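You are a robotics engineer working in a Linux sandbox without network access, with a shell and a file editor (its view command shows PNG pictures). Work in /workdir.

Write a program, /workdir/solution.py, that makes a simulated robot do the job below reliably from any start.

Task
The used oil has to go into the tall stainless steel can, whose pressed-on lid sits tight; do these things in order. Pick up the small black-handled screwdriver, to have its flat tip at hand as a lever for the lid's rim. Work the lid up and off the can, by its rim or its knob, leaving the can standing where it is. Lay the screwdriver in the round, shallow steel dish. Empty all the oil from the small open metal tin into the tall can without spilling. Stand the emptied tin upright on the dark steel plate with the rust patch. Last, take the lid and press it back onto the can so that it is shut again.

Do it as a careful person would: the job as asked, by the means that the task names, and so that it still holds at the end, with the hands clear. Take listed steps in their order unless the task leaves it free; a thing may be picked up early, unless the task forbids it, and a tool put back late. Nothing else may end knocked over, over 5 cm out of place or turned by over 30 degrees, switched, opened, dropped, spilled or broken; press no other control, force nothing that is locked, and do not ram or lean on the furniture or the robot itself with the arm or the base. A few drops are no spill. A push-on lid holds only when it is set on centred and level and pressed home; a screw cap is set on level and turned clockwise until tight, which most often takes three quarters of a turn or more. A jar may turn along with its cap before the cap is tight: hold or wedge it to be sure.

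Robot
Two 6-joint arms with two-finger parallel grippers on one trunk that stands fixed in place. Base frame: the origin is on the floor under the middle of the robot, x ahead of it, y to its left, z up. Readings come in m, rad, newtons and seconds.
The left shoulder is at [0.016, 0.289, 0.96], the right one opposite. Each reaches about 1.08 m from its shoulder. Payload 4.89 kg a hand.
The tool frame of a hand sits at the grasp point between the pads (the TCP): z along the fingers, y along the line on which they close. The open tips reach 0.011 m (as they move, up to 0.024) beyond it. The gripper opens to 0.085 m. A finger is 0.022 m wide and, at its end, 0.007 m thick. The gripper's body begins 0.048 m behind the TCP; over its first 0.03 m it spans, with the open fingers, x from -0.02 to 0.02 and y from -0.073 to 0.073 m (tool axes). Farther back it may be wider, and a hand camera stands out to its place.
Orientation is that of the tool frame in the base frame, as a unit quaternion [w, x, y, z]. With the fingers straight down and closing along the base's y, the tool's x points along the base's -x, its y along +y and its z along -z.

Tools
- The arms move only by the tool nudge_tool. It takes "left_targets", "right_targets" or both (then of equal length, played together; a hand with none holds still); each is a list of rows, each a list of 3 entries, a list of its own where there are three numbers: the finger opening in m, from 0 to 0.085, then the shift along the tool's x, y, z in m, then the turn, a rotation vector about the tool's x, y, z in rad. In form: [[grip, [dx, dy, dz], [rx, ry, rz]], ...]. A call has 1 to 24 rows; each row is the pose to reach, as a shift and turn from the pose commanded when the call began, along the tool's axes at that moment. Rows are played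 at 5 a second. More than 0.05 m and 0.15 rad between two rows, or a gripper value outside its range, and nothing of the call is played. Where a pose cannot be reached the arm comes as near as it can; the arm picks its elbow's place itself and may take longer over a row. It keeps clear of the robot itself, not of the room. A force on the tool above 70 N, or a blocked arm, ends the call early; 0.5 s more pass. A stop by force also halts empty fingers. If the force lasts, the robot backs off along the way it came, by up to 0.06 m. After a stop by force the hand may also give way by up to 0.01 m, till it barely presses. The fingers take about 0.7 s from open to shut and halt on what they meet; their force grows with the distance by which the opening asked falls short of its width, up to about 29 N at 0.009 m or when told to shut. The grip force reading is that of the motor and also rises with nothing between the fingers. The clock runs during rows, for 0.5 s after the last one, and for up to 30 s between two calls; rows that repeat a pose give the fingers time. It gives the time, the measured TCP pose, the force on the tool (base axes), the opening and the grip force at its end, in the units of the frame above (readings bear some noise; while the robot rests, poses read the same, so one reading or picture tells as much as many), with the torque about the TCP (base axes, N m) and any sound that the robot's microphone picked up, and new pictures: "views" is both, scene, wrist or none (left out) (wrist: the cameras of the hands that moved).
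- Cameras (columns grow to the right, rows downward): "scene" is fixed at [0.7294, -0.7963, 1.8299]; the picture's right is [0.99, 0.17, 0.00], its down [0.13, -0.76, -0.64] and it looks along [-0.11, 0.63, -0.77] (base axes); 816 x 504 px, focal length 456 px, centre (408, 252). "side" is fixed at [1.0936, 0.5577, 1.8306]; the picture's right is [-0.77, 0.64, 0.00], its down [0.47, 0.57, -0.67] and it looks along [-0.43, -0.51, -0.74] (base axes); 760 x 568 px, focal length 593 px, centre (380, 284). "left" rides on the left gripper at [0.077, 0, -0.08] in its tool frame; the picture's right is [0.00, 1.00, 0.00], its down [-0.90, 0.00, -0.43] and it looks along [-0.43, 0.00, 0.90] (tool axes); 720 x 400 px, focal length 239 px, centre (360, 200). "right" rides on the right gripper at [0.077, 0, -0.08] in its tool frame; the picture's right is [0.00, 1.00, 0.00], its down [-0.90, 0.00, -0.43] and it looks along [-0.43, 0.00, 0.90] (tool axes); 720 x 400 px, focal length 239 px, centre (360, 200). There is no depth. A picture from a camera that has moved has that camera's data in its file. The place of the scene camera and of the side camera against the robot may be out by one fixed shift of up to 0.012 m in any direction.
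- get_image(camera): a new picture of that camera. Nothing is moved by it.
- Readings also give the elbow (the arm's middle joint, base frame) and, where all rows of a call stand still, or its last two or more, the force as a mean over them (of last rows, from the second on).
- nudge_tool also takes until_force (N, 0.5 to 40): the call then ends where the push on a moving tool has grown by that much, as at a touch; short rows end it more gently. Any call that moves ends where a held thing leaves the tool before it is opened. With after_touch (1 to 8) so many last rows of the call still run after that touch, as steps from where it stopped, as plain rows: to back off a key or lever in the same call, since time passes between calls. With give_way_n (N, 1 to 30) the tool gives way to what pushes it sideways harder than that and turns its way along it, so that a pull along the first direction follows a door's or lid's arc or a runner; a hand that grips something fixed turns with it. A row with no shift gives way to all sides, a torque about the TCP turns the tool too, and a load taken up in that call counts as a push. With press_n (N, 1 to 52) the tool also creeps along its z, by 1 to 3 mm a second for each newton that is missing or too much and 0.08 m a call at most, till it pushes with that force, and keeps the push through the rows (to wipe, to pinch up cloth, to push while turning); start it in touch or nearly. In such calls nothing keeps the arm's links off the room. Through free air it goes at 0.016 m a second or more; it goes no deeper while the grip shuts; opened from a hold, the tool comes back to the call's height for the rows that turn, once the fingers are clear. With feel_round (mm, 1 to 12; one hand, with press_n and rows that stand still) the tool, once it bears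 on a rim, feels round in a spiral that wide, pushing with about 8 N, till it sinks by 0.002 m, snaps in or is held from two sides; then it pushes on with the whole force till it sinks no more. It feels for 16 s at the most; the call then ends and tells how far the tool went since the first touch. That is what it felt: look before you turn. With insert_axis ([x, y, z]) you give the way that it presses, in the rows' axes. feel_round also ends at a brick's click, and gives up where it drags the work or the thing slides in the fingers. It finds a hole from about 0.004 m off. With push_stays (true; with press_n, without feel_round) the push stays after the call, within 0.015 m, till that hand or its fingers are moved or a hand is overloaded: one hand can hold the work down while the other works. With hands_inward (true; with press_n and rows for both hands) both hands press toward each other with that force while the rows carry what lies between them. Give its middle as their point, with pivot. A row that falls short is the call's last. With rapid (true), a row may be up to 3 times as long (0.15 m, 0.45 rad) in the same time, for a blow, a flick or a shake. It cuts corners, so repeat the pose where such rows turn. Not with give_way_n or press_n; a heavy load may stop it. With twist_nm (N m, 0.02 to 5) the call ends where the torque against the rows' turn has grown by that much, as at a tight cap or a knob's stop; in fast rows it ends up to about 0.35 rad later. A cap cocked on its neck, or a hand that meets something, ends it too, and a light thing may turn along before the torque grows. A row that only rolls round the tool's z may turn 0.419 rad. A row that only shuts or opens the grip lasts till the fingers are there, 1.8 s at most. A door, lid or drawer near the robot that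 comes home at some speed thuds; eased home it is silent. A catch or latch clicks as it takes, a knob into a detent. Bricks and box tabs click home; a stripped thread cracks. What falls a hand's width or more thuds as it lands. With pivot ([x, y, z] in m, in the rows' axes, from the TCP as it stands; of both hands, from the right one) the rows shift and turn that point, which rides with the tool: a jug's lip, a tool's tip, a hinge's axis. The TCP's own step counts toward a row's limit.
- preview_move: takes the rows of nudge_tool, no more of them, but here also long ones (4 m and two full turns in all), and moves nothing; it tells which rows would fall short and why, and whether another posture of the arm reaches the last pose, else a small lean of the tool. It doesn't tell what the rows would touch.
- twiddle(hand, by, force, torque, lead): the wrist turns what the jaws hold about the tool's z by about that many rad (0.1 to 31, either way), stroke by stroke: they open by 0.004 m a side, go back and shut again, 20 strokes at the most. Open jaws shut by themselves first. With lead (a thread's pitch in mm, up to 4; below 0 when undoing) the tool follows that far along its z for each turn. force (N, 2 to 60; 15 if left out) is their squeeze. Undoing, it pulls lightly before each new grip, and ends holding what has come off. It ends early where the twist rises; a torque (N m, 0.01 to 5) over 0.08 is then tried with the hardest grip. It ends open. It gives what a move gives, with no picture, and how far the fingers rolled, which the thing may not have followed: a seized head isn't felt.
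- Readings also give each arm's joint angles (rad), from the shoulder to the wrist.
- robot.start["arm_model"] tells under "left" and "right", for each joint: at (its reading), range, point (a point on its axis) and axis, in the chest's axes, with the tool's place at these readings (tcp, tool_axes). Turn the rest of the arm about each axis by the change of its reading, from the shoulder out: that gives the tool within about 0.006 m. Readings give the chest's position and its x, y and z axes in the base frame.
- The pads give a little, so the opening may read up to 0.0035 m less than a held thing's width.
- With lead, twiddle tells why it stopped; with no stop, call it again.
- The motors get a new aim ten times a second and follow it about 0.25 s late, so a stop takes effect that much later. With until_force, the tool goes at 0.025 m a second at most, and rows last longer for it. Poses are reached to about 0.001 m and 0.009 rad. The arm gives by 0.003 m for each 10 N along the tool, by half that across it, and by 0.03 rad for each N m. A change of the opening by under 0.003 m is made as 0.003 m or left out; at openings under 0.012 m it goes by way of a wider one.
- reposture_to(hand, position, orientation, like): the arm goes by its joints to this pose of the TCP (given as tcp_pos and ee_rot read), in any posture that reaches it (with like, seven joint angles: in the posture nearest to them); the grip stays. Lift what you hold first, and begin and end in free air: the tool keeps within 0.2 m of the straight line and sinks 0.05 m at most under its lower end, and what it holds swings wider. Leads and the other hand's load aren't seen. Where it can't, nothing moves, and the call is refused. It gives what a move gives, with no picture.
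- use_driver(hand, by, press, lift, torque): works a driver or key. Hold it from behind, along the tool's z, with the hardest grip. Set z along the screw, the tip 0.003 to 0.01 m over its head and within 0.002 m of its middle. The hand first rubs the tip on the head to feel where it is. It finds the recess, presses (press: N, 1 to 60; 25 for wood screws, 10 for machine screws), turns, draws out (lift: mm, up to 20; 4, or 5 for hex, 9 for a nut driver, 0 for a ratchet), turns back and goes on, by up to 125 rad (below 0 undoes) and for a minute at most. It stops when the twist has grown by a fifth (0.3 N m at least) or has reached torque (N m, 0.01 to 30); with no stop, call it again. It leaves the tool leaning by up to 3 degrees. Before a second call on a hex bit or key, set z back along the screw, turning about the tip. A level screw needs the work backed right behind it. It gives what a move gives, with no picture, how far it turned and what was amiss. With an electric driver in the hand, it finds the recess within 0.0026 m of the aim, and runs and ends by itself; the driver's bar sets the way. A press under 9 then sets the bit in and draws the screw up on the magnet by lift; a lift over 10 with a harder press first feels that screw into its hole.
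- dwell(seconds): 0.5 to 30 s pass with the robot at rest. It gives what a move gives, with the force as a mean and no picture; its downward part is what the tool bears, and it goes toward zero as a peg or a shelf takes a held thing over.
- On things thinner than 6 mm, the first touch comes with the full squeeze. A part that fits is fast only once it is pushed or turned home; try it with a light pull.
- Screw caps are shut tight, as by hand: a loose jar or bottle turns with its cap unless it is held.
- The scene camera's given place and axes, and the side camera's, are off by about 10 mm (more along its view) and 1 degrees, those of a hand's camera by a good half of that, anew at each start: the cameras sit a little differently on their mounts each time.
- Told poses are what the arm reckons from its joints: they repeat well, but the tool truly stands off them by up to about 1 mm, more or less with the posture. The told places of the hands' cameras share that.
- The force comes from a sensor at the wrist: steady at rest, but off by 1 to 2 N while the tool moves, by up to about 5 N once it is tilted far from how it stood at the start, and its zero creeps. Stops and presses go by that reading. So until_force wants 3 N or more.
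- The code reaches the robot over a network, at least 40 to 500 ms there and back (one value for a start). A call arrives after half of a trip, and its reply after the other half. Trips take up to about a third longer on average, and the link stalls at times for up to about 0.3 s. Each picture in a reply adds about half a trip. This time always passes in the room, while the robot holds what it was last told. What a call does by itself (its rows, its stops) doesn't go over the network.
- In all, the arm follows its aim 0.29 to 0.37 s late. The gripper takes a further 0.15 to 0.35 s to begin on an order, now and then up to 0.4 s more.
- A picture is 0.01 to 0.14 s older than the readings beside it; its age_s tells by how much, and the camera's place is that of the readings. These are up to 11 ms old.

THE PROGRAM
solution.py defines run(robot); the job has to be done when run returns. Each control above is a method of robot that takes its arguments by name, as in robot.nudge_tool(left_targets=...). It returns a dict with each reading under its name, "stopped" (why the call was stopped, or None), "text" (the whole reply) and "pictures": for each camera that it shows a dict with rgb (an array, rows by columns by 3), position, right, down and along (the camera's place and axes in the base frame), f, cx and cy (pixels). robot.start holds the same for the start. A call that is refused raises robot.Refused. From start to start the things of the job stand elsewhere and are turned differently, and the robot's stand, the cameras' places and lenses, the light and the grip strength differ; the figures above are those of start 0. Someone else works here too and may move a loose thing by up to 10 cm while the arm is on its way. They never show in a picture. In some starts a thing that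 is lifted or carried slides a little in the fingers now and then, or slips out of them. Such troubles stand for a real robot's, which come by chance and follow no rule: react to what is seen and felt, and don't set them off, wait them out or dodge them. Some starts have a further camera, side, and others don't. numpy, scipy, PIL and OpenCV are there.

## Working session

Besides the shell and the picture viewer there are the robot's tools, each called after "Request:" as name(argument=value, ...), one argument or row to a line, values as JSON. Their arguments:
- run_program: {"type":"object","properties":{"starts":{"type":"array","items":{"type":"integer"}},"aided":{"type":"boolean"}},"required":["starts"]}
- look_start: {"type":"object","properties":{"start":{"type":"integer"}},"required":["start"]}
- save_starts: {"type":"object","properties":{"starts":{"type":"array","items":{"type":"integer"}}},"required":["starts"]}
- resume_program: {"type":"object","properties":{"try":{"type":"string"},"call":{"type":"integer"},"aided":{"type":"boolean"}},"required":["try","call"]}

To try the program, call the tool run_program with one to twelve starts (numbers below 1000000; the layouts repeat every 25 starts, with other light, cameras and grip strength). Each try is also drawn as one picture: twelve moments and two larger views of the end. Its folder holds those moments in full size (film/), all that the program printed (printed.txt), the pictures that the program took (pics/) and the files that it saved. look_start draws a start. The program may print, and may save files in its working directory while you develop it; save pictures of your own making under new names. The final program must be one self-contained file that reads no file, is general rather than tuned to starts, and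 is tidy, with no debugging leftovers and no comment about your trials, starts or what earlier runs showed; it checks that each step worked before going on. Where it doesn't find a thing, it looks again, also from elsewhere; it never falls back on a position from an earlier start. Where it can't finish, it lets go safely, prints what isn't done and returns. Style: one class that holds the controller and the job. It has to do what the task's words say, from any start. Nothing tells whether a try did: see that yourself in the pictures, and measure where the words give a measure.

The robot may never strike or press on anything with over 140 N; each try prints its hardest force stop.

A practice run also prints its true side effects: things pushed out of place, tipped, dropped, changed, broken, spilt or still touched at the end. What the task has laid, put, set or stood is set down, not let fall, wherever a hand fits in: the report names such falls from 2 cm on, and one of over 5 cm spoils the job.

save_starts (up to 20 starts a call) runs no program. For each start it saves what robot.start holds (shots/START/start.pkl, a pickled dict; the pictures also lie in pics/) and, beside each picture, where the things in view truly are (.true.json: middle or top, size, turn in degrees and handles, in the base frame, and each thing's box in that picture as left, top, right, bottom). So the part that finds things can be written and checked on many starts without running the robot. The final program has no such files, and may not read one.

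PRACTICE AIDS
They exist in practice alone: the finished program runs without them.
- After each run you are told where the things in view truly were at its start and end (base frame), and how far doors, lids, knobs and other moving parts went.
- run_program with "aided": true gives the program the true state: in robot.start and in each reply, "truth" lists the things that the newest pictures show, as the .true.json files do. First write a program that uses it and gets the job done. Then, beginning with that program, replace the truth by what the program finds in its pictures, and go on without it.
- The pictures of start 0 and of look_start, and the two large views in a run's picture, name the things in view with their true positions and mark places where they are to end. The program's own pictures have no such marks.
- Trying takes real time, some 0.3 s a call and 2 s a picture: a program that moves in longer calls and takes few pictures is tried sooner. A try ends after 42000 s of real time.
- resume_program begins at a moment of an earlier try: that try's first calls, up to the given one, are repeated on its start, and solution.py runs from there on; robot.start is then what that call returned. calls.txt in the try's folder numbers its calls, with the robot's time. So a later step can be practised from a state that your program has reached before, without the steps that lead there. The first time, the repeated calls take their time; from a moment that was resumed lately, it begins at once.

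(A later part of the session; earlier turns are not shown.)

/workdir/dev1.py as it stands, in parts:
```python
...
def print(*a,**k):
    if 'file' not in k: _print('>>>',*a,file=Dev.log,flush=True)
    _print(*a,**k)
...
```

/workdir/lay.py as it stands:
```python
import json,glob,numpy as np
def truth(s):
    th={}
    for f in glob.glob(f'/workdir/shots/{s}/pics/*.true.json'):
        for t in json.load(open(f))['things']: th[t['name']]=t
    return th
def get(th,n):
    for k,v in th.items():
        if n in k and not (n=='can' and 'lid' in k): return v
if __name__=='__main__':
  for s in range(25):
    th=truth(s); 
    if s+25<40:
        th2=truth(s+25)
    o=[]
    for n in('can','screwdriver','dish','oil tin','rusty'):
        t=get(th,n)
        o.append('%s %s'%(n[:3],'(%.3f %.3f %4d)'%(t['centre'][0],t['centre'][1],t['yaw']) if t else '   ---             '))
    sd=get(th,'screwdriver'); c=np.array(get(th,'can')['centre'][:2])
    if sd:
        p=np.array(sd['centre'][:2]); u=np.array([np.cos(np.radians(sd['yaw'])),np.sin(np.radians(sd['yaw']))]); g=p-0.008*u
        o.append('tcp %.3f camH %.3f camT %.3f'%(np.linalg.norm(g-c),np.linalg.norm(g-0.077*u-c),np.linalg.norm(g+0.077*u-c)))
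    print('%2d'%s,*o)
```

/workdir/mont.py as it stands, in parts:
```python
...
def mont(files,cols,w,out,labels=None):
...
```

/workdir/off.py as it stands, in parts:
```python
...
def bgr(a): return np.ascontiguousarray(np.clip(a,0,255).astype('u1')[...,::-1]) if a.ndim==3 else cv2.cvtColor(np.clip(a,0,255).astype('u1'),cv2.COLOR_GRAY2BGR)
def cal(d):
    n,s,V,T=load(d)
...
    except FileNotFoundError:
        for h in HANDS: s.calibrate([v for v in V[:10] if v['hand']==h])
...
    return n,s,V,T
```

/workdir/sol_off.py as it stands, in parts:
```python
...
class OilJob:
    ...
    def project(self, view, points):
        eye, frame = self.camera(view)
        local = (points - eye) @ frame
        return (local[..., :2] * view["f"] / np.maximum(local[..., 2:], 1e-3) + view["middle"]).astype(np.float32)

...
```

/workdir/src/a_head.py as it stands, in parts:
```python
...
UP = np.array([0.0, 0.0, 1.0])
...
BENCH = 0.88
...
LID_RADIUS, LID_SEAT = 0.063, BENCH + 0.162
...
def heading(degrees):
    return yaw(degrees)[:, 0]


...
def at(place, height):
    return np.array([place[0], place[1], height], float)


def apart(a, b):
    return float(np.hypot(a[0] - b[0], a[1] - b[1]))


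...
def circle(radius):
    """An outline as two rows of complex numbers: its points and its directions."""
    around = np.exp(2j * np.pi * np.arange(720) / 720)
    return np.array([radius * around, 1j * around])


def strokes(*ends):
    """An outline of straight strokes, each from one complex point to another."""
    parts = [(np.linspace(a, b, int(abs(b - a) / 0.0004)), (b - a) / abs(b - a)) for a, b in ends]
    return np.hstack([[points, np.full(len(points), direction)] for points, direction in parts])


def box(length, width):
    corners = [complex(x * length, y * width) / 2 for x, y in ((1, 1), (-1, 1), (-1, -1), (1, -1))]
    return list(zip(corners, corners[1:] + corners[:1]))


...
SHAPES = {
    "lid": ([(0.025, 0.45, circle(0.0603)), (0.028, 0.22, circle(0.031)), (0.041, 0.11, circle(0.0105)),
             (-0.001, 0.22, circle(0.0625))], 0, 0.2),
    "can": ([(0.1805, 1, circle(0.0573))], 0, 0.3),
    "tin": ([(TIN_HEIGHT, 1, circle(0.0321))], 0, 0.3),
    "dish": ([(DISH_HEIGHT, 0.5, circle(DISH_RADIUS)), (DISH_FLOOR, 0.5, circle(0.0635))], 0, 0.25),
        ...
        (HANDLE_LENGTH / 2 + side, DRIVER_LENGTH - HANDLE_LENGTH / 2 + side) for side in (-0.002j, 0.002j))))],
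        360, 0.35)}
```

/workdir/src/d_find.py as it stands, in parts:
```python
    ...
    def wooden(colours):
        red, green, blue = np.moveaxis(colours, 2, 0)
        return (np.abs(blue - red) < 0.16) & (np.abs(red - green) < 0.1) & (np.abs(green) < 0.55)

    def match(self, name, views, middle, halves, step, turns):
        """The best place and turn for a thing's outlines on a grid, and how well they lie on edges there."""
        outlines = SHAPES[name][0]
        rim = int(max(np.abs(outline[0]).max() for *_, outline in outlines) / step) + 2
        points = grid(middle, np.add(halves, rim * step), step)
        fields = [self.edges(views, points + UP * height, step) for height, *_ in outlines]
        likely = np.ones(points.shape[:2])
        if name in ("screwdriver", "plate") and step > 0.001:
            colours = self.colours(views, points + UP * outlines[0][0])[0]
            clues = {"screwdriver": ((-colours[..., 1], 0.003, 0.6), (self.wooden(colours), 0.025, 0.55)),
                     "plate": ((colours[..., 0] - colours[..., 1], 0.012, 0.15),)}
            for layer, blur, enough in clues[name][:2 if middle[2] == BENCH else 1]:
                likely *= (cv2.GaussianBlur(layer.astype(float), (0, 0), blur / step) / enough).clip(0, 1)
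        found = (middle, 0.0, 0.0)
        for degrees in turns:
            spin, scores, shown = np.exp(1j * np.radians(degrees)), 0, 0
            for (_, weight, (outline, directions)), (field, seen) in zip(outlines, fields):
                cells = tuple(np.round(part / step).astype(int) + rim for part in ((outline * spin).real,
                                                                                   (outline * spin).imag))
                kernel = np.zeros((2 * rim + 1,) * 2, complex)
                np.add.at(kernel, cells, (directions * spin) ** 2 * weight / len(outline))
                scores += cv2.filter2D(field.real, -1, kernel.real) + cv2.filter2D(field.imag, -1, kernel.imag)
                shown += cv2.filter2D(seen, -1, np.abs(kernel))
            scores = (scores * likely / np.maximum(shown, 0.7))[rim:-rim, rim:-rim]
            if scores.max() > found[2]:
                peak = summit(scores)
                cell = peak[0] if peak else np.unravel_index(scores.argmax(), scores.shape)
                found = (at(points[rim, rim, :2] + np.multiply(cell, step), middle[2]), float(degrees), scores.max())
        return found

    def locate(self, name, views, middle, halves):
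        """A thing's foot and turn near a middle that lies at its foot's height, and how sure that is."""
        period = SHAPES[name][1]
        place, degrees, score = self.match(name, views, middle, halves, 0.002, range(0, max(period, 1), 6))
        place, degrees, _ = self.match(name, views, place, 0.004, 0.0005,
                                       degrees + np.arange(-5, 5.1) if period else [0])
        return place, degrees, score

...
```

```bash
cd /workdir && for n in 1 2 3; do echo "== $n"; grep -E "see|>>>|let go|took|ERR|STOP" runs/031_start$n/log.txt | sed -n '8,22p' | cut -c1-190; done; grep -E "see|>>>|let go|took|ERR|STOP|heard" runs/031_start12/log.txt | sed -n '9,40p' | cut -c1-190;  grep -E "see|>>>|let go|took|ERR|STOP|heard" runs/031_start7/log.txt | sed -n '10,40p' | cut -c1-190
```

```text
== 1
70.5 see 11 lid [0.6889 0.0214 1.042 ] 0.0 score 0.38 err [-0.1  0.4] 
127.3 see 12 lid [0.6938 0.0173 1.042 ] 0.0 score 0.43 err [0.8 0.3] 
133.9 took lid [0.6866 0.0218 1.094 ] 0.0227 F0 -0.7
151.1 let go lid [ 0.64 -0.38  0.88] dz -1.0 [ 0.3 -0.8  0.3]
165.2 see 13 dish [ 0.8004 -0.5012  0.88  ] 0.0 score 0.51 err [ 1.4 -0.2] 
173.1 let go screwdriver [ 0.7924 -0.5003  0.8935] dz 0.4 [-0.1  0.3  0.8]
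181.8 see 14 screwdriver [ 0.898  -0.6287  0.8935] 263.0 score 0.55 err [ 115.4 -130.4] -91
186.7 see 15 screwdriver [ 1.0153 -0.718   0.8935] 88.0 score 0.45 err [ 232.7 -219.8] 94
>>> Trouble with laying the screwdriver in the dish: there is no safe way to look at the screwdriver.
>>> Trouble with laying the screwdriver in the dish: there is no safe way to take the screwdriver.
>>> Trouble with laying the screwdriver in the dish: there is no safe way to take the screwdriver.
>>> Trouble with laying the screwdriver in the dish: there is no safe way to take the screwdriver.
>>> Trouble with laying the screwdriver in the dish: there is no safe way to take the screwdriver.
>>> Not done: laying the screwdriver in the dish, pouring the oil, standing the tin on the plate, shutting the can.
== 2
67.7 see 11 lid [0.8055 0.1001 1.042 ] 0.0 score 0.41 err [1.5 0.1] 
137.3 see 12 lid [0.8164 0.0936 1.042 ] 0.0 score 0.40 err [ 3.4 -0.4] 
144.3 took lid [0.8087 0.0965 1.0948] 0.0226 F0 1.1
160.3 let go lid [ 0.7  -0.08  0.88] dz -0.2 [-1.8  0.7  1.5]
173.2 see 13 dish [ 0.7502 -0.5338  0.88  ] 0.0 score 0.55 err [1.2 0.2] 
181.4 let go screwdriver [ 0.7423 -0.5325  0.8935] dz 0.8 [-0.2  1.2  1.1]
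190.9 see 14 screwdriver [ 0.6402 -0.6662  0.8935] 337.0 score 0.47 err [ -92.5 -134.7] -14
196.1 see 15 screwdriver [ 0.5898 -0.5738  0.8935] 271.0 score 0.65 err [-142.9  -42.4] -80
200.8 see 16 screwdriver [ 0.4746 -0.6646  0.8935] 272.0 score 0.60 err [-258.1 -133.2] -79
>>> Trouble with laying the screwdriver in the dish: the screwdriver is not in the dish.
211.1 see 17 screwdriver [ 0.5865 -0.6267  0.8935] 89.0 score 0.54 err [-146.2  -95.3] 98
222.1 see 18 screwdriver [ 0.4842 -0.7114  0.8935] 61.0 score 0.57 err [-248.5 -180. ] 70
222.1     STOP stopped in row 13 (right hand): the force on the tool passed its limit at 70 N (the readings are from after the stop); the commanded pose is now the m
226.2   ERR stopped in row 13 (right hand): the force on the tool passed its limit at 70 N (the readings are from after the stop); the commanded pose is now the measured one {'right': (array
>>> Trouble with laying the screwdriver in the dish: stopped in row 13 (right hand): the force on the tool passed its limit at 70 N (the readings are from after the stop); the commanded pose
== 3
69.2 see 11 lid [0.7107 0.0102 1.042 ] 0.0 score 0.40 err [0.7 0.2] 
130.2 see 12 lid [0.7191 0.0049 1.042 ] 0.0 score 0.40 err [ 2.1 -0.1] 
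136.6 took lid [0.7116 0.009  1.0946] 0.0221 F0 -0.6
151.9 let go lid [ 0.64 -0.18  0.88] dz -0.2 [ 0.3  0.6 -0.3]
163.3 see 13 dish [ 0.621  -0.4963  0.88  ] 0.0 score 0.54 err [-0.   0.7] 
171.0 let go screwdriver [ 0.613  -0.4952  0.8935] dz 0.8 [-0.3 -0.4  1.2]
179.8 see 14 screwdriver [ 0.541  -0.3618  0.8935] 275.0 score 0.61 err [-62.7 131.9] -77
184.8 see 15 screwdriver [ 0.5333 -0.2417  0.8935] 85.0 score 0.50 err [-70.3 252. ] 93
189.5 see 16 screwdriver [ 0.5325 -0.3053  0.8935] 85.0 score 0.50 err [-71.2 188.4] 93
>>> Trouble with laying the screwdriver in the dish: the screwdriver is not in the dish.
199.2 see 17 screwdriver [ 0.5404 -0.1933  0.8935] 83.0 score 0.44 err [-63.3 300.4] 91
209.8 see 18 screwdriver [ 0.5398 -0.283   0.8935] 274.0 score 0.69 err [-63.9 210.7] -78
214.3 see 19 screwdriver [ 0.4156 -0.1943  0.8935] 167.0 score 0.31 err [-188.1  299.4] 175
217.8 see 20 screwdriver [ 0.4188 -0.164   0.8935] 71.0 score 0.35 err [-184.9  329.7] 79
>>> Trouble with laying the screwdriver in the dish: the fingers missed the screwdriver.
82.6     ['heard: pop']
98.7 see 12 lid [ 0.7944 -0.0069  1.042 ] 0.0 score 0.43 err [1.4 0.1] 
105.7 took lid [ 0.7869 -0.0023  1.0934] 0.0223 F0 1.3
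109.7     ['heard: thud']
109.7     STOP stopped in row 20 (left hand): the held thing left the tool; the commanded pose is now the measured one
114.2   ERR the lid slipped out of the left hand {'left': (array([ 0.695, -0.334,  0.981]), array([ 0.702, -0.302,  1.15 ]), array([ 0.68,  0.85,  0.69,  2.32,  1.46, -0.12]))}
>>> Trouble with taking the lid off: the lid slipped out of the left hand.
127.0 see 13 lid [ 0.7208 -0.2827  0.88  ] 0.0 score 0.42 err [-0.2  0.3] 
130.1 see 14 lid [ 0.721  -0.2825  0.88  ] 0.0 score 0.39 err [-0.   0.5] 
136.3 took lid [ 0.7149 -0.2765  0.932 ] 0.022 F0 1.1
150.5 let go lid [ 0.7  -0.34  0.88] dz 0.3 [-0.2  2.1  1.7]
164.2 see 15 dish [ 0.7597 -0.519   0.88  ] 0.0 score 0.52 err [0.7 0. ] 
172.0 let go screwdriver [ 0.7676 -0.5201  0.8935] dz 0.9 [-0.1  0.2  1. ]
181.0 see 16 screwdriver [ 0.7753 -0.5223  0.8935] 171.0 score 0.40 err [ 3. -0.] -1
191.4 see 17 tin [0.711  0.2067 0.88  ] 0.0 score 0.39 err [ 2.  -0.3] 
199.5 took tin [0.7109 0.2065 0.9048] 0.0644 F0 1.0
207.1 see 18 can [ 0.7943 -0.0065  0.88  ] 0.0 score 0.83 err [ 1.3 -0.5] 
244.7     ['heard: thud']
244.7     STOP stopped in row 21 (left hand): the held thing left the tool; the commanded pose is now the measured one
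249.6   ERR the tin slipped out of the left hand {'left': (array([0.55 , 0.568, 0.979]), array([0.668, 0.276, 1.15 ]), array([-0.19, -0.02,  1.97,  2.69,  1.04,  2.63]))}
>>> Trouble with standing the tin on the plate: the tin slipped out of the left hand.
264.8 see 20 tin [0.6883 0.233  0.88  ] 0.0 score 0.72 err [1.3 0. ] 
268.6 see 21 tin [0.689  0.2327 0.88  ] 0.0 score 0.41 err [ 2.  -0.3] 
276.6 took tin [0.6896 0.2327 0.9038] 0.0648 F0 0.9
288.5 see 22 plate [0.6858 0.5481 0.88  ] 20.0 score 0.49 err [-1.2 -0.9] 
301.2 let go tin [0.6858 0.5481 0.89  ] dz 0.0 [-0.2  1.9  2.1]
309.4 see 23 tin [0.6849 0.5492 0.89  ] 0.0 score 0.76 err [0.9 0.2] 
318.8 see 24 can [ 0.7936 -0.0063  0.88  ] 0.0 score 0.87 err [ 0.6 -0.3] 
322.7 see 25 lid [ 0.6999 -0.3393  0.88  ] 0.0 score 0.29 err [-0.1  0.7] 
329.3 took lid [ 0.695  -0.3333  0.9312] 0.022 F0 1.4
348.3     ['heard: snap']
350.6 let go lid [ 0.7936 -0.0063  1.042 ] dz -0.0 [-0.9  0.9 -1.5]
88.3     ['heard: snap']
>>> Trouble with taking the lid off: the lid is still fast.
163.7 see 12 lid [ 0.7524 -0.0256  1.042 ] 0.0 score 0.39 err [-0.6 -0.6] 
>>> Trouble with taking the lid off: the lid is still fast.
259.4 see 13 lid [ 0.7662 -0.0398  1.042 ] 0.0 score 0.41 err [ 0.2 -0.8] 
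>>> Trouble with taking the lid off: the blade did not find the lid.
274.2     ['heard: thud']
274.2     STOP stopped in row 13 (right hand): the held thing left the tool; the commanded pose is now the measured one
277.6   ERR the screwdriver slipped out of the right hand {'right': (array([ 0.48, -0.42,  1.22]), array([ 0.646, -0.286,  1.194]), array([-0.11, -0.11,  1.89,  2.51,  1.3 , -1.  ]))}
>>> The right hand is not clear: the screwdriver slipped out of the right hand.
282.6 see 14 screwdriver [ 0.5999 -0.1628  0.88  ] 92.0 score 0.39 err [-177.   -52.1] 68
289.6 see 15 screwdriver [ 0.5942 -0.0463  0.88  ] 86.0 score 0.38 err [-182.7   64.4] 62
295.1 see 16 screwdriver [0.5932 0.054  0.88  ] 91.0 score 0.44 err [-183.7  164.7] 67
>>> Trouble with taking the lid off: the fingers missed the screwdriver.
316.0 see 17 screwdriver [0.5944 0.1016 0.88  ] 86.0 score 0.40 err [-182.6  212.3] 62
321.0 see 18 screwdriver [0.5936 0.1305 0.88  ] 88.0 score 0.37 err [-183.3  241.2] 64
325.5 see 19 screwdriver [0.5941 0.1695 0.88  ] 88.0 score 0.36 err [-182.8  280.2] 64
>>> Trouble with taking the lid off: the fingers missed the screwdriver.
>>> Not done: taking the lid off, laying the screwdriver in the dish, pouring the oil, standing the tin on the plate, shutting the can.
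```

```bash
cd /workdir && cat off.py scan.py mont.py t.py | cut -c1-200
```

```text
"offline helpers"
import pickle,glob,numpy as np,cv2,time,types,sys
from lay import truth,get
from mont import mont
np.set_printoptions(precision=4,suppress=True,linewidth=200)
src=''.join(open(f).read() for f in sorted(glob.glob('/workdir/src/*.py')))
open('/workdir/sol_off.py','w').write(src)
from sol_off import *
KEY={'can':'can','lid':'can lid','screwdriver':'screwdriver','dish':'dish','tin':'oil tin','plate':'rusty'}
def job(n):
    r=types.SimpleNamespace(start=pickle.load(open(f'/workdir/shots/{n%25}/start.pkl','rb'))); return OilJob(r)
def load(d):
    n=int(d.split('start')[-1]); s=job(n); V=[]
    for v in pickle.load(open(d+'/views.pkl','rb')):
        pic=dict(v['pic']); pic['rgb']=cv2.imdecode(pic['rgb'],1); w=s.view(v['hand'],pic,v['pose'],v['gap']); w['truth']=v.get('truth'); w['tag']=v.get('tag'); V.append(w)
    th=truth(n%25); T={k:get(th,v) for k,v in KEY.items()}
    return n,s,V,T
DIRS=sorted(glob.glob('/workdir/runs/02[34]_start*'),key=lambda d:int(d.split('start')[-1]))
def bgr(a): return np.ascontiguousarray(np.clip(a,0,255).astype('u1')[...,::-1]) if a.ndim==3 else cv2.cvtColor(np.clip(a,0,255).astype('u1'),cv2.COLOR_GRAY2BGR)
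def cal(d):
    n,s,V,T=load(d)
    try: s.mount,s.wood=pickle.load(open(d+'/mount.pkl','rb'))
    except FileNotFoundError:
        for h in HANDS: s.calibrate([v for v in V[:10] if v['hand']==h])
        pickle.dump((s.mount,s.wood),open(d+'/mount.pkl','wb'))
    return n,s,V,T
from off import *
from scipy.ndimage import maximum_filter
name=sys.argv[1]; dirs=sys.argv[2:]
zs,rs={'can':(np.arange(0.14,0.19,0.0005),np.arange(0.045,0.07,0.00025)),'lid':(np.arange(-0.006,0.048,0.0005),np.arange(0.005,0.07,0.00025)),'tin':(np.arange(-0.004,0.05,0.0005),np.arange(0.02,0.04,0
M=0;N=0; th=np.arange(90)*2*np.pi/90
for d in dirs:
    n,s,V,T=cal(d)
    for v in V:
        if not v['tag'] or v['tag'][0]!=name: continue
        t=v['truth'][name]; c=t['centre']; Z=zs[:,None,None]+v['tag'][1][2]; R=rs[None,:,None]
        P=np.stack(np.broadcast_arrays(c[0]+R*np.cos(th),c[1]+R*np.sin(th),Z),-1).reshape(len(zs)*len(rs),90,3)
        g=cv2.GaussianBlur(np.log(v['rgb']+20),(0,0),0.7); gy,gx=np.gradient(g,axis=(0,1)); sl=gy-1j*gx; F=(sl**2).mean(2)/((abs(sl)**2).mean(2)+0.12**2)
        a=s.project(v,P); t=s.project(v,P+0.001*np.c_[-np.sin(th),np.cos(th),0*th])-a; t=t[...,0]+1j*t[...,1]; t/=abs(t)+1e-9
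        f=cv2.remap(F.real.astype('f4'),a,None,1)+1j*cv2.remap(F.imag.astype('f4'),a,None,1)
        M=M+(f*np.conj(t**2)).real.mean(1).reshape(len(zs),len(rs)); N+=1
M/=N; print(N)
for i,j in np.argwhere((maximum_filter(M,7)==M)&(M>0.2)): print(name,round(zs[i],4),round(rs[j],4),M[i,j].round(2))
import sys,cv2,numpy as np
def mont(files,cols,w,out,labels=None):
    ims=[]
    for i,f in enumerate(files):
        im=cv2.imread(f) if isinstance(f,str) else f
        s=w/im.shape[1]
        im=cv2.resize(im,(w,int(im.shape[0]*s)),interpolation=cv2.INTER_AREA if s<1 else cv2.INTER_CUBIC)
        if labels: cv2.putText(im,str(labels[i]),(4,14),0,0.5,(0,255,255),1)
        ims.append(im)
    h=max(i.shape[0] for i in ims)
    rows=(len(ims)+cols-1)//cols
    M=np.zeros((rows*h,cols*w,3),np.uint8)
    for k,im in enumerate(ims):
        r,c=divmod(k,cols); M[r*h:r*h+im.shape[0],c*w:c*w+w]=im
    cv2.imwrite(out,M)
if __name__=='__main__':
    mont(sys.argv[4:],int(sys.argv[2]),int(sys.argv[3]),sys.argv[1],[f.split('/')[-1][:-4] for f in sys.argv[4:]])
from off import *
for d in DIRS:
    n,s,V,T=cal(d); o=[]; t=time.time()
    for name in ('lid','dish','tin','plate','screwdriver'):
        z=LID_SEAT if name=='lid' else BENCH
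        p,a,sc=s.locate(name,V,np.array([0.74,0,z]),(0.22,0.68))
        if name=='lid': s.places['can']=p
        c=np.array(T[name]['centre']); da=(a-T[name]['yaw']+90)%180-90
        if name=='screwdriver': c=c-heading(T[name]['yaw'])*0.0165; da=(a-T[name]['yaw']+180)%360-180
        s.match(name,V,np.array([0.74,0,z]),(0.22,0.68),0.002,[a]); m=s.debug.copy(); i,j=np.unravel_index(m.argmax(),m.shape); cv2.circle(m,(int(j),int(i)),20,0,-1)
        o.append('%s (%4.1f %4.1f%s) %.2f/%.2f'%(name,*((p-c)[:2]*1000),' %3d'%da if SHAPES[name][1] else '',sc,m.max()))
    print('%2d'%n,*o,round(time.time()-t))
```

```bash
cd /workdir && cat > v1.py <<'E'
from off import *
ims=[];lab=[]
for n,i in ((1,14),(2,14),(3,14),(7,14),(12,16),(8,10)):
    _,s,V,T=cal(f'runs/031_start{n}'); ims.append(bgr(V[i]['rgb'])); lab.append((n,i))
mont(ims,2,720,'v/a.png',lab)
E
python3 v1.py
```

```text
(no output)
```

View /workdir/v/a.png

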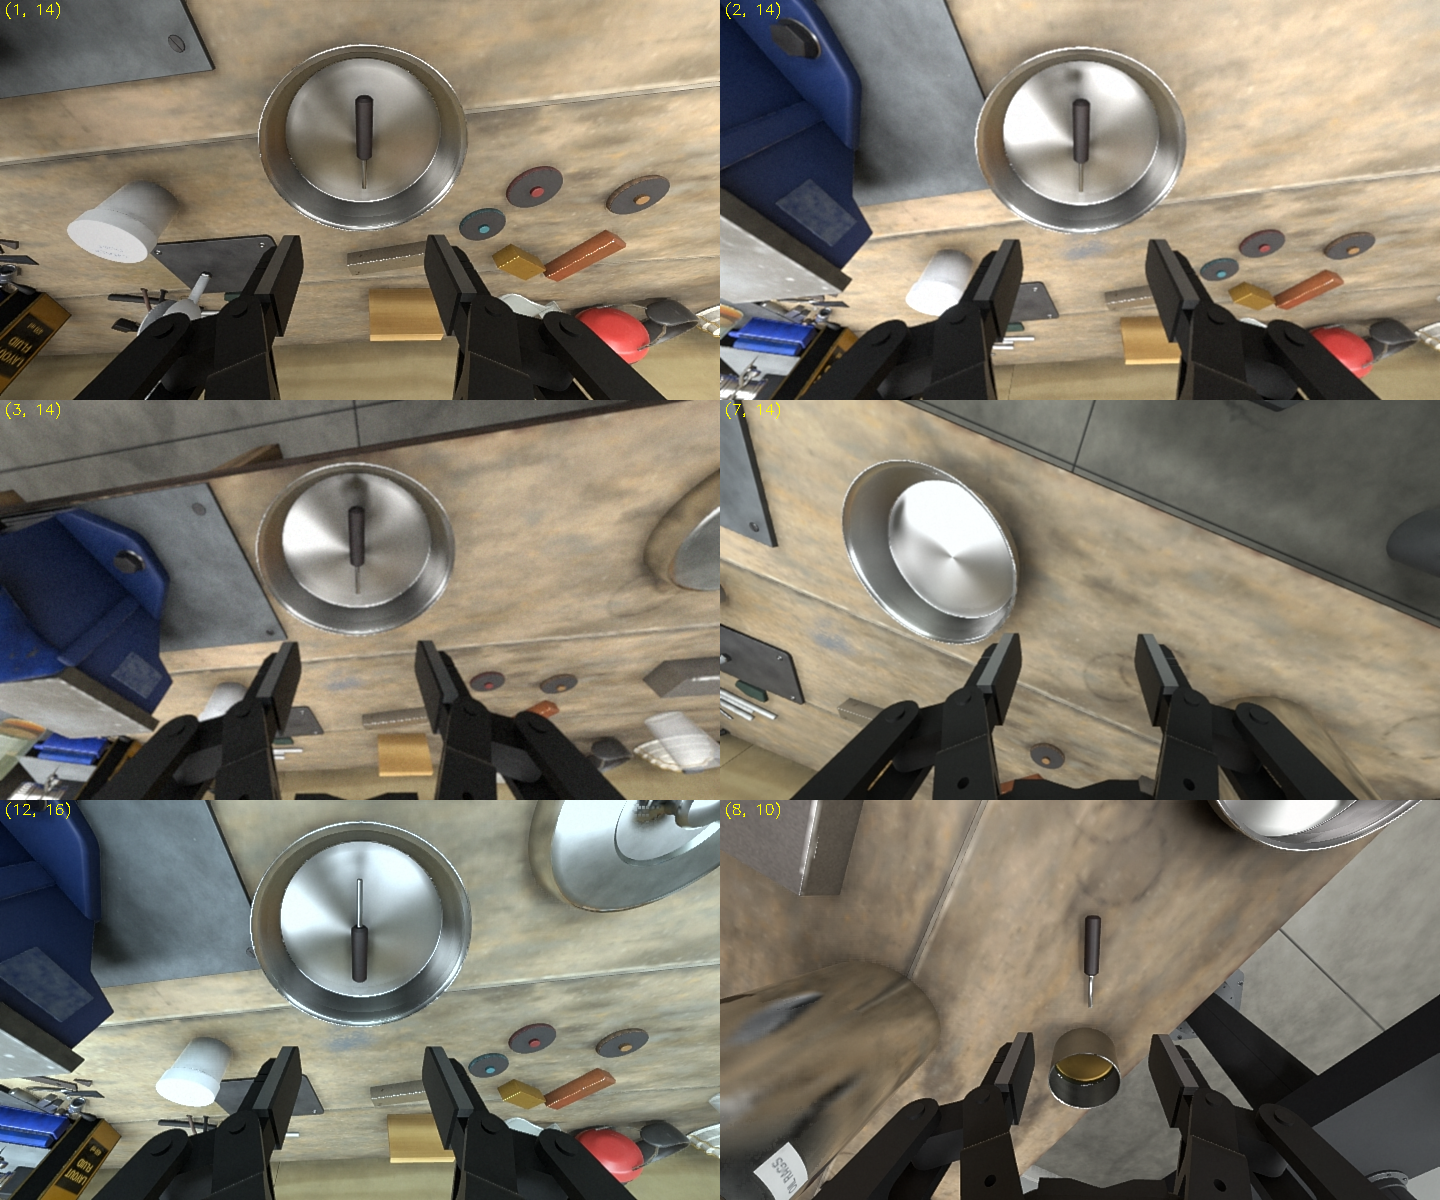

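```bash
cd /workdir && python3 - <<'E'
def sub(f,a,b):
    s=open(f).read(); assert s.count(a)==1,(f,a); open(f,'w').write(s.replace(a,b))
sub('src/d_find.py','''        likely = np.ones(points.shape[:2])
        if name in ("screwdriver", "plate") and step > 0.001:
            colours = self.colours(views, points + UP * outlines[0][0])[0]
            clues = {"screwdriver": ((-colours[..., 1], 0.003, 0.6), (self.wooden(colours), 0.025, 0.55)),
                     "plate": ((colours[..., 0] - colours[..., 1], 0.012, 0.15),)}
            for layer, blur, enough in clues[name][:2 if middle[2] == BENCH else 1]:
                likely *= (cv2.GaussianBlur(layer.astype(float), (0, 0), blur / step) / enough).clip(0, 1)
        found''','''        likely = self.clue(name, views, points + UP * outlines[0][0], step) if step > 0.001 else lambda spin: 1.0
        found''')
sub('src/d_find.py','scores = (scores * likely / ','scores = (scores * likely(spin) / ')
sub('src/d_find.py','''    def match(self,''','''    def clue(self, name, views, points, step):
        """A function of the turn that tells, from 0 to 1, where the colours suit a thing."""
        if name not in ("screwdriver", "plate"):
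            return lambda spin: 1.0
        colours = self.colours(views, points)[0]
        if name == "plate":
            rust = cv2.GaussianBlur(colours[..., 0] - colours[..., 1], (0, 0), 0.012 / step)
            return lambda spin: (rust / 0.15).clip(0, 1)
        light = cv2.GaussianBlur(colours[..., 1], (0, 0), 0.002 / step)

        def dark_handle(spin):
            on, off = ([np.roll(light, (-round(spot.real), -round(spot.imag)), (0, 1)) for spot in spots * spin / step]
                       for spots in (ON_HANDLE, OFF_HANDLE))
            return ((np.min(off, axis=0) - np.max(on, axis=0)) / 0.3).clip(0, 1)
        return dark_handle

    def match(self,''')
sub('src/a_head.py','''        360, 0.35)}
''','''        360, 0.25)}

# Spots on the screwdriver's black handle, and spots around it, which are all lighter.
ON_HANDLE = np.array([-0.016, 0, 0.016], complex)
OFF_HANDLE = np.array([-0.034] + [along + side for along in (-0.016, 0, 0.016, 0.034) for side in (-0.014j, 0.014j)])
''')
E
cat > fp.py <<'E'
from off import *
from multiprocessing import Pool
cv2.setNumThreads(1)
names=sys.argv[1].split(','); pat=sys.argv[2:]
def one(d):
    n,s,V,T=cal(d); out=[]
    for i,v in enumerate(V):
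        if not v['tag']: continue
        nm,mid,pl,held=v['tag']; s.places=dict(pl); tr=v['truth']
        for name in names:
            feet=[mid[2]] if name==nm else [BENCH]
            if name=='lid' and name!=nm: feet=[BENCH,LID_SEAT]
            for z in feet:
                p,a,sc=s.match(name,[v],at(mid,z),0.13,0.002,range(0,max(SHAPES[name][1],1),6))
                c=np.array(tr[name]['centre']) if name in tr else np.array(T[name]['centre'])
                if name=='screwdriver': c=c-heading((tr.get(name) or T[name])['yaw'])*0.0165
                hit=apart(p,c)<0.03
                if name==nm and hit: p,a,_=s.locate(name,[v],at(mid,z),0.13)
                out.append((name,n,i,nm,hit,sc,(p-c)[:2]*1e3,p))
    return out
if __name__=='__main__':
    dirs=[d for p in pat for d in sorted(glob.glob(p))]
    R=sum(Pool(8).map(one,dirs),[])
    for name in names:
        r=[x for x in R if x[0]==name]
        t=sorted([x for x in r if x[3]==name and x[4]],key=lambda x:x[5]); f=sorted([x for x in r if not x[4]],key=lambda x:-x[5])
        e=np.array([x[6] for x in t])
        print(name,len(t),'true low',[(x[1],x[2],round(x[5],2)) for x in t[:5]],'median %.2f'%t[len(t)//2][5],'err mean',e.mean(0).round(1),'sd',e.std(0).round(1),'max',abs(e).max(0).round(1))
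        print('   false high',[(x[1],x[2],x[3][:4],round(x[5],2),tuple(x[7].round(2))) for x in f[:6]])
E
nproc; time python3 fp.py screwdriver,lid,can,tin,dish,plate 'runs/031*' 'runs/028*' | sed 's/np.float64//g'
```

```text
2
screwdriver 32 true low [(3, 31, (0.27)), (3, 15, (0.39)), (12, 16, (0.4)), (1, 14, (0.44)), (13, 14, (0.45))] median 0.54 err mean [0.3 0.1] sd [1.8 1. ] max [6.4 4.2]
   false high [(6, 21, 'lid', (0.7), ((0.59), (-0.11), (0.88))), (3, 18, 'scre', (0.69), ((0.54), (-0.28), (0.89))), (9, 21, 'lid', (0.63), ((0.59), (0.31), (0.88))), (3, 14, 'scre', (0.59), ((0.54), (-0.37), (0.89))), (3, 34, 'scre', (0.59), ((0.54), (-0.55), (0.89))), (13, 21, 'lid', (0.58), ((0.59), (0.22), (0.88)))]
lid 45 true low [(12, 25, (0.29)), (14, 13, (0.34)), (14, 12, (0.35)), (14, 14, (0.36)), (8, 21, (0.36))] median 0.40 err mean [ 0.2 -0.2] sd [1.3 0.7] max [3.4 1.7]
   false high [(13, 14, 'scre', (0.41), ((0.69), (-0.34), (0.88))), (10, 15, 'dish', (0.4), ((0.73), (-0.35), (0.88))), (3, 32, 'scre', (0.39), ((0.62), (-0.5), (0.88))), (4, 14, 'scre', (0.39), ((0.69), (-0.35), (0.88))), (3, 33, 'dish', (0.39), ((0.62), (-0.5), (0.88))), (2, 13, 'dish', (0.39), ((0.75), (-0.53), (0.88)))]
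can 18 true low [(13, 16, (0.78)), (8, 16, (0.8)), (6, 20, (0.8)), (5, 23, (0.82)), (9, 20, (0.82))] median 0.85 err mean [-0.  -0.4] sd [1.  0.9] max [1.8 1.9]
   false high [(3, 25, 'scre', (0.33), ((0.59), (-0.39), (0.88))), (3, 29, 'scre', (0.28), ((0.6), (-0.35), (0.88))), (3, 20, 'scre', (0.26), ((0.6), (-0.36), (0.88))), (3, 30, 'scre', (0.25), ((0.45), (-0.22), (0.88))), (5, 22, 'tin', (0.23), ((0.65), (0.4), (0.88))), (5, 21, 'plat', (0.23), ((0.55), (0.43), (0.88)))]
tin 20 true low [(12, 17, (0.39)), (5, 18, (0.4)), (12, 21, (0.41)), (10, 17, (0.42)), (4, 15, (0.43))] median 0.57 err mean [ 0.6 -0.2] sd [1.  0.9] max [2.  2.2]
   false high [(1, 15, 'scre', (0.71), ((0.85), (-0.75), (0.88))), (7, 18, 'scre', (0.5), ((0.72), (0.17), (0.88))), (7, 19, 'scre', (0.44), ((0.72), (0.17), (0.88))), (7, 17, 'scre', (0.41), ((0.72), (0.16), (0.88))), (3, 31, 'scre', (0.4), ((0.59), (-0.49), (0.88))), (2, 17, 'scre', (0.38), ((0.52), (-0.74), (0.88)))]
dish 13 true low [(6, 13, (0.48)), (5, 16, (0.5)), (9, 13, (0.5)), (8, 13, (0.5)), (1, 13, (0.51))] median 0.53 err mean [0.9 0. ] sd [0.8 0.4] max [2.1 0.7]
   false high [(10, 23, 'lid', (0.34), ((0.69), (0.01), (0.88))), (5, 24, 'lid', (0.33), ((0.83), (0.04), (0.88))), (3, 16, 'scre', (0.32), ((0.65), (-0.17), (0.88))), (3, 18, 'scre', (0.32), ((0.65), (-0.18), (0.88))), (6, 21, 'lid', (0.31), ((0.67), (-0.05), (0.88))), (3, 22, 'scre', (0.31), ((0.65), (-0.18), (0.88)))]
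plate 9 true low [(8, 18, (0.42)), (10, 20, (0.42)), (4, 18, (0.46)), (13, 18, (0.48)), (12, 22, (0.49))] median 0.49 err mean [-1.2 -0.5] sd [0.8 0.7] max [2.4 1.8]
   false high [(9, 19, 'tin', (0.4), ((0.85), (0.64), (0.88))), (6, 19, 'tin', (0.36), ((0.77), (0.69), (0.88))), (12, 23, 'tin', (0.31), ((0.81), (0.64), (0.88))), (10, 21, 'tin', (0.2), ((0.93), (0.64), (0.88))), (9, 21, 'lid', (0.15), ((0.76), (0.48), (0.88))), (2, 15, 'scre', (0.11), ((0.75), (-0.56), (0.88)))]
real	1m20.695s
user	2m34.213s
sys	0m3.244s
```

```bash
cd /workdir && cat > v1.py <<'E'
from off import *
ims=[];lab=[]
for a in sys.argv[2:]:
    r,n,i=a.split(':'); _,s,V,T=cal(f'runs/{r}_start{n}'); ims.append(bgr(V[int(i)]['rgb'])); lab.append(a)
mont(ims,2,int(sys.argv[1]),'v/a.png',lab)
E
python3 v1.py 640 031:9:19 031:8:18 031:12:25 031:14:13 031:12:17 031:10:17; for n in lid tin dish; do python3 scan.py $n runs/031_start{4,6,8,9,10,12,13} runs/028*; done
```

```text
32
lid 0.024 0.0285 0.27
lid 0.0245 0.0598 0.27
lid 0.0285 0.0308 0.29
lid 0.0415 0.0113 0.22
20
tin 0.0095 0.0298 0.42
tin 0.0435 0.032 0.38Traceback (most recent call last):
  File "/workdir/scan.py", line 4, in <module>
    zs,rs={'can':(np.arange(0.14,0.19,0.0005),np.arange(0.045,0.07,0.00025)),'lid':(np.arange(-0.006,0.048,0.0005),np.arange(0.005,0.07,0.00025)),'tin':(np.arange(-0.004,0.05,0.0005),np.arange(0.02,0.04,0.00025))}[name]
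          ~~~~~~~~~~~~~~~~~~~~~~~~~~~~~~~~~~~~~~~~~~~~~~~~~~~~~~~~~~~~~~~~~~~~~~~~~~~~~~~~~~~~~~~~~~~~~~~~~~~~~~~~~~~~~~~~~~~~~~~~~~~~~~~~~~~~~~~~~~~~~~~~~~~~~~~~~~~~~~~~~~~~~~~~~~~~~~~~~~~~~~~~~~~~~~~~~~~~~~~~~~~^^^^^^
KeyError: 'dish'
```

View /workdir/v/a.png

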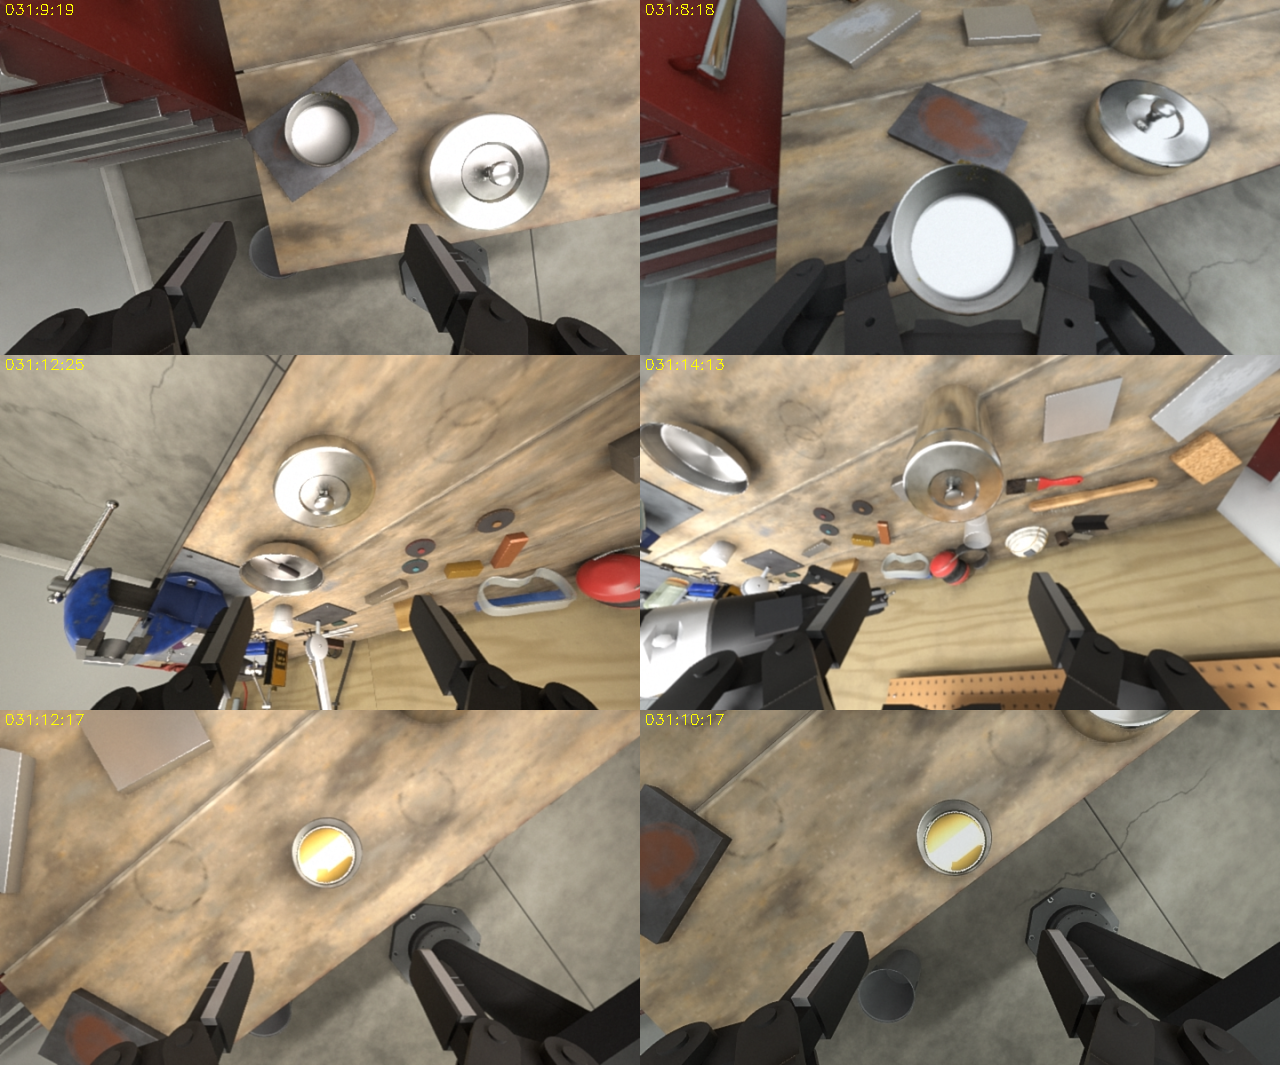

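```bash
cd /workdir && python3 - <<'E'
def sub(f,a,b):
    s=open(f).read(); assert s.count(a)==1,(f,a); open(f,'w').write(s.replace(a,b))
s=open('src/d_find.py').read()
a=s.index('    def clue('); b=s.index('    def match(')
s=s[:a]+'''    def clue(self, name, views, points, step):
        """A function of the turn that tells, from 0 to 1, where a thing's colour stands out as it should."""
        if name not in MARKS or step < 0.001:
            return lambda spin: 1.0
        mixture, blur, enough, *spots = MARKS[name]
        layer = cv2.GaussianBlur(self.colours(views, points)[0] @ mixture, (0, 0), blur / step)

        def contrast(spin):
            on, off = ([np.roll(layer, (-round(spot.real), -round(spot.imag)), (0, 1))
                        for spot in np.multiply(group, spin / step)] for group in spots)
            return ((np.min(on, axis=0) - np.max(off, axis=0)) / enough).clip(0, 1)
        return contrast

'''+s[b:]
open('src/d_find.py','w').write(s)
sub('src/d_find.py',' if step > 0.001 else lambda spin: 1.0\n        found','\n        found')
s=open('src/a_head.py').read()
a=s.index("# Spots on the screwdriver"); b=s.index('\n\nclass') if '\n\nclass' in s[a:] else len(s)
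s=s[:a]+'''# The black of the handle and the plate's rust: a mixture of red, green and blue, its blur, the contrast that is
# enough, spots on the mark and spots around it.
MARKS = {"screwdriver": ([0, -1, 0], 0.002, 0.3, [-0.016, 0, 0.016], strokes(*box(0.068, 0.028))[0, ::16]),
         "plate": ([1, -1, 0], 0.008, 0.15, [0], strokes(*box(0.125, 0.085))[0, ::50])}
'''
open('src/a_head.py','w').write(s)
sub('src/d_find.py','''            spin, scores, shown = np.exp(1j * np.radians(degrees)), 0, 0
''','''            spin = np.exp(1j * np.radians(degrees))
            scores = likely(spin)
''')
sub('src/d_find.py','''(directions * spin) ** 2 * weight / len(outline))
                scores += cv2.filter2D(field.real, -1, kernel.real) + cv2.filter2D(field.imag, -1, kernel.imag)
                shown += cv2.filter2D(seen, -1, np.abs(kernel))
            scores = (scores * likely(spin) / np.maximum(shown, 0.7))[rim:-rim, rim:-rim]
''','''(directions * spin) ** 2 / len(outline))
                along = cv2.filter2D(field.real, -1, kernel.real) + cv2.filter2D(field.imag, -1, kernel.imag)
                scores = scores * (along / cv2.filter2D(seen, -1, np.abs(kernel)).clip(0.7)).clip(0.01) ** weight
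            scores = scores[rim:-rim, rim:-rim]
''')
sub('src/a_head.py','''"lid": ([(0.025, 0.45, circle(0.0603)), (0.028, 0.22, circle(0.031)), (0.041, 0.11, circle(0.0105)),
             (-0.001, 0.22, circle(0.0625))], 0, 0.2),''','''"lid": ([(0.0245, 0.4, circle(0.06)), (0.028, 0.35, circle(0.031)), (0.0415, 0.1, circle(0.0112)),
             (-0.001, 0.15, circle(0.0625))], 0, 0.2),''')
E
tail -12 src/a_head.py; head -5 src/b_motion.py
cat > fp.py <<'E'
from off import *
from multiprocessing import Pool
cv2.setNumThreads(1)
names=sys.argv[1].split(','); pat=sys.argv[2:]
def one(d):
    n,s,V,T=cal(d); out=[]; clue=s.clue; hole=[None]
    def masked(name,views,points,step):
        f=clue(name,views,points,step)
        if hole[0] is None: return f
        m=np.linalg.norm(points[...,:2]-hole[0][:2],axis=2)>0.045
        return lambda spin: f(spin)*m
    s.clue=masked
    for i,v in enumerate(V):
        if not v['tag']: continue
        nm,mid,pl,held=v['tag']; s.places=dict(pl); tr=v['truth']
        for name in names:
            t=tr.get(name) or T[name]; c=np.array(t['centre'])
            if name=='screwdriver': c=c-heading(t['yaw'])*0.0165
            if name==nm and apart(c,mid)<0.12:
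                hole[0]=None; p,a,sc=s.locate(name,[v],mid,0.13); out.append((name,n,i,nm,True,sc,(p-c)[:2]*1e3,p))
            feet=[mid[2]] if name==nm else [BENCH,LID_SEAT] if name=='lid' else [BENCH]
            for z in feet:
                hole[0]=c; p,a,sc=s.match(name,[v],at(mid,z),0.13,0.002,range(0,max(SHAPES[name][1],1),6)); out.append((name,n,i,nm,False,sc,(p-c)[:2]*1e3,p))
    return out
if __name__=='__main__':
    dirs=[d for p in pat for d in sorted(glob.glob(p))]
    R=sum(Pool(2).map(one,dirs),[])
    for name in names:
        r=[x for x in R if x[0]==name]
        t=sorted([x for x in r if x[4]],key=lambda x:x[5]); f=sorted([x for x in r if not x[4]],key=lambda x:-x[5])
        e=np.array([x[6] for x in t]); w=t[np.abs(e).max(1).argmax()]
        print(name,len(t),'true low',*['%d:%d %.2f'%(x[1],x[2],x[5]) for x in t[:5]],'median %.2f'%t[len(t)//2][5],'err mean',e.mean(0).round(1),'sd',e.std(0).round(1),'max',abs(e).max(0).round(1),w[1:3])
        print('   false',*['%d:%d %s %.2f %s |'%(x[1],x[2],x[3][:3],x[5],x[7].round(2)) for x in f[:4]])
        print('   false own',*['%d:%d %.2f %s |'%(x[1],x[2],x[5],x[7].round(2)) for x in f if x[3]==name][:4])
E
time python3 fp.py screwdriver,lid,can,tin,dish,plate 'runs/031*' 'runs/028*'
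```

```text
    "can": ([(0.1805, 1, circle(0.0573))], 0, 0.3),
    "tin": ([(TIN_HEIGHT, 1, circle(0.0321))], 0, 0.3),
    "dish": ([(DISH_HEIGHT, 0.5, circle(DISH_RADIUS)), (DISH_FLOOR, 0.5, circle(0.0635))], 0, 0.25),
    "plate": ([(PLATE_HEIGHT, 1, strokes(*box(PLATE_LENGTH, PLATE_WIDTH)))], 180, 0.2),
    "screwdriver": ([(HANDLE_WIDTH / 2, 1, strokes(*box(HANDLE_LENGTH, HANDLE_WIDTH), *(
        (HANDLE_LENGTH / 2 + side, DRIVER_LENGTH - HANDLE_LENGTH / 2 + side) for side in (-0.002j, 0.002j))))],
        360, 0.25)}

# The black of the handle and the plate's rust: a mixture of red, green and blue, its blur, the contrast that is
# enough, spots on the mark and spots around it.
MARKS = {"screwdriver": ([0, -1, 0], 0.002, 0.3, [-0.016, 0, 0.016], strokes(*box(0.068, 0.028))[0, ::16]),
         "plate": ([1, -1, 0], 0.008, 0.15, [0], strokes(*box(0.125, 0.085))[0, ::50])}
class OilJob:
    """The controller of both arms and the job that they do."""

    def __init__(self, robot):
        self.robot = robot
screwdriver 32 true low 3:32 0.31 3:34 0.33 8:14 0.37 1:14 0.38 3:36 0.38 median 0.51 err mean [-1.3  4.2] sd [11.1 23. ] max [ 62.6 132. ] (3, 14)
   false 3:18 scr 0.66 [ 0.54 -0.28  0.89] | 3:22 scr 0.61 [ 0.54 -0.22  0.89] | 2:18 scr 0.52 [ 0.5  -0.68  0.89] | 13:21 lid 0.51 [0.6  0.23 0.88] |
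   false own 3:18 0.66 [ 0.54 -0.28  0.89] | 3:22 0.61 [ 0.54 -0.22  0.89] | 2:18 0.52 [ 0.5  -0.68  0.89] | 8:10 0.50 [ 0.65 -0.17  0.88] |
lid 45 true low 2:12 0.19 14:13 0.20 8:12 0.20 14:14 0.20 14:12 0.20 median 0.24 err mean [ 0.4 -0.2] sd [1.4 0.8] max [4.4 1.6] (10, 14)
   false 6:18 pla 0.30 [0.53 0.58 0.88] | 11:17 can 0.25 [ 0.7  -0.13  1.04] | 6:20 can 0.23 [0.72 0.1  1.04] | 12:18 can 0.22 [0.71 0.1  1.04] |
   false own 11:13 0.20 [ 0.68 -0.14  1.04] | 11:11 0.14 [ 0.7  -0.11  1.04] | 11:12 0.14 [ 0.7  -0.11  1.04] | 7:12 0.14 [ 0.69 -0.14  1.04] |
can 18 true low 13:16 0.78 8:16 0.80 6:20 0.80 5:23 0.82 9:20 0.82 median 0.85 err mean [-0.  -0.4] sd [1.  0.9] max [1.8 1.9] (9, 16)
   false 10:18 can 0.42 [0.7  0.24 0.88] | 12:18 can 0.41 [0.71 0.11 0.88] | 6:16 can 0.40 [0.65 0.21 0.88] | 9:16 can 0.36 [0.7  0.12 0.88] |
   false own 10:18 0.42 [0.7  0.24 0.88] | 12:18 0.41 [0.71 0.11 0.88] | 6:16 0.40 [0.65 0.21 0.88] | 9:16 0.36 [0.7  0.12 0.88] |
tin 20 true low 12:17 0.39 5:18 0.40 12:21 0.41 10:17 0.42 4:15 0.43 median 0.57 err mean [ 0.6 -0.2] sd [1.  0.9] max [2.  2.2] (11, 16)
   false 1:15 scr 0.71 [ 0.85 -0.75  0.88] | 8:15 tin 0.42 [0.48 0.05 0.88] | 7:17 scr 0.41 [0.72 0.16 0.88] | 3:31 scr 0.40 [ 0.59 -0.49  0.88] |
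   false own 8:15 0.42 [0.48 0.05 0.88] | 4:15 0.40 [0.49 0.05 0.88] | 12:23 0.35 [0.56 0.47 0.89] | 13:19 0.33 [0.69 0.38 0.89] |
dish 13 true low 6:13 0.42 8:13 0.43 5:16 0.47 9:13 0.47 12:15 0.49 median 0.49 err mean [0.9 0. ] sd [0.9 0.4] max [2.2 0.8] (13, 13)
   false 6:21 lid 0.29 [ 0.67 -0.05  0.88] | 3:18 scr 0.29 [ 0.65 -0.18  0.88] | 10:23 lid 0.28 [0.69 0.01 0.88] | 3:22 scr 0.28 [ 0.65 -0.18  0.88] |
   false own 2:13 0.14 [ 0.69 -0.66  0.88] | 9:13 0.13 [ 0.88 -0.31  0.88] | 8:13 0.13 [ 0.76 -0.27  0.88] | 12:15 0.13 [ 0.67 -0.62  0.88] |
plate 9 true low 8:18 0.42 10:20 0.42 4:18 0.46 13:18 0.48 12:22 0.49 median 0.49 err mean [-1.2 -0.5] sd [0.8 0.7] max [2.4 1.8] (6, 18)
   false 6:19 tin 0.36 [0.77 0.69 0.88] | 9:21 lid 0.17 [0.76 0.47 0.88] | 12:23 tin 0.15 [0.81 0.67 0.88] | 2:17 scr 0.15 [ 0.52 -0.67  0.88] |
   false own 13:18 0.03 [0.74 0.38 0.88] | 9:18 0.02 [0.88 0.55 0.88] | 6:18 0.01 [0.59 0.49 0.88] | 4:18 0.01 [0.59 0.32 0.88] |
real	1m45.341s
user	3m19.488s
sys	0m0.961s
```

```bash
cd /workdir && cat > v2.py <<'E'
from off import *
ims=[];lab=[]
for a in sys.argv[2:]:
    r,n,i,x,y=a.split(':'); _,s,V,T=cal(f'runs/{r}_start{n}'); v=V[int(i)]; name=sys.argv[1]; s.places=dict(v['tag'][2])
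    z=v['tag'][1][2] if v['tag'][0]==name else BENCH
    p,d,sc=s.match(name,[v],np.array([float(x),float(y),z]),0.02,0.002,range(0,max(SHAPES[name][1],1),6))
    im=bgr(v['rgb'])
    for h,w,o in SHAPES[name][0]:
        q=o[0][::8]*np.exp(1j*np.radians(d))
        for u in s.project(v,p+np.c_[q.real,q.imag,0*q.real+h]): cv2.circle(im,tuple(u.round().astype(int).tolist()),1,(0,255,0),-1)
    ims.append(im); lab.append(a+' %.2f'%sc)
mont(ims,2,640,'v/a.png',lab)
E
python3 v2.py screwdriver 031:3:18:0.54:-0.28 031:3:14:0.54:-0.37 031:8:10:0.65:-0.17 031:13:21:0.6:0.23
```

```text
(no output)
```

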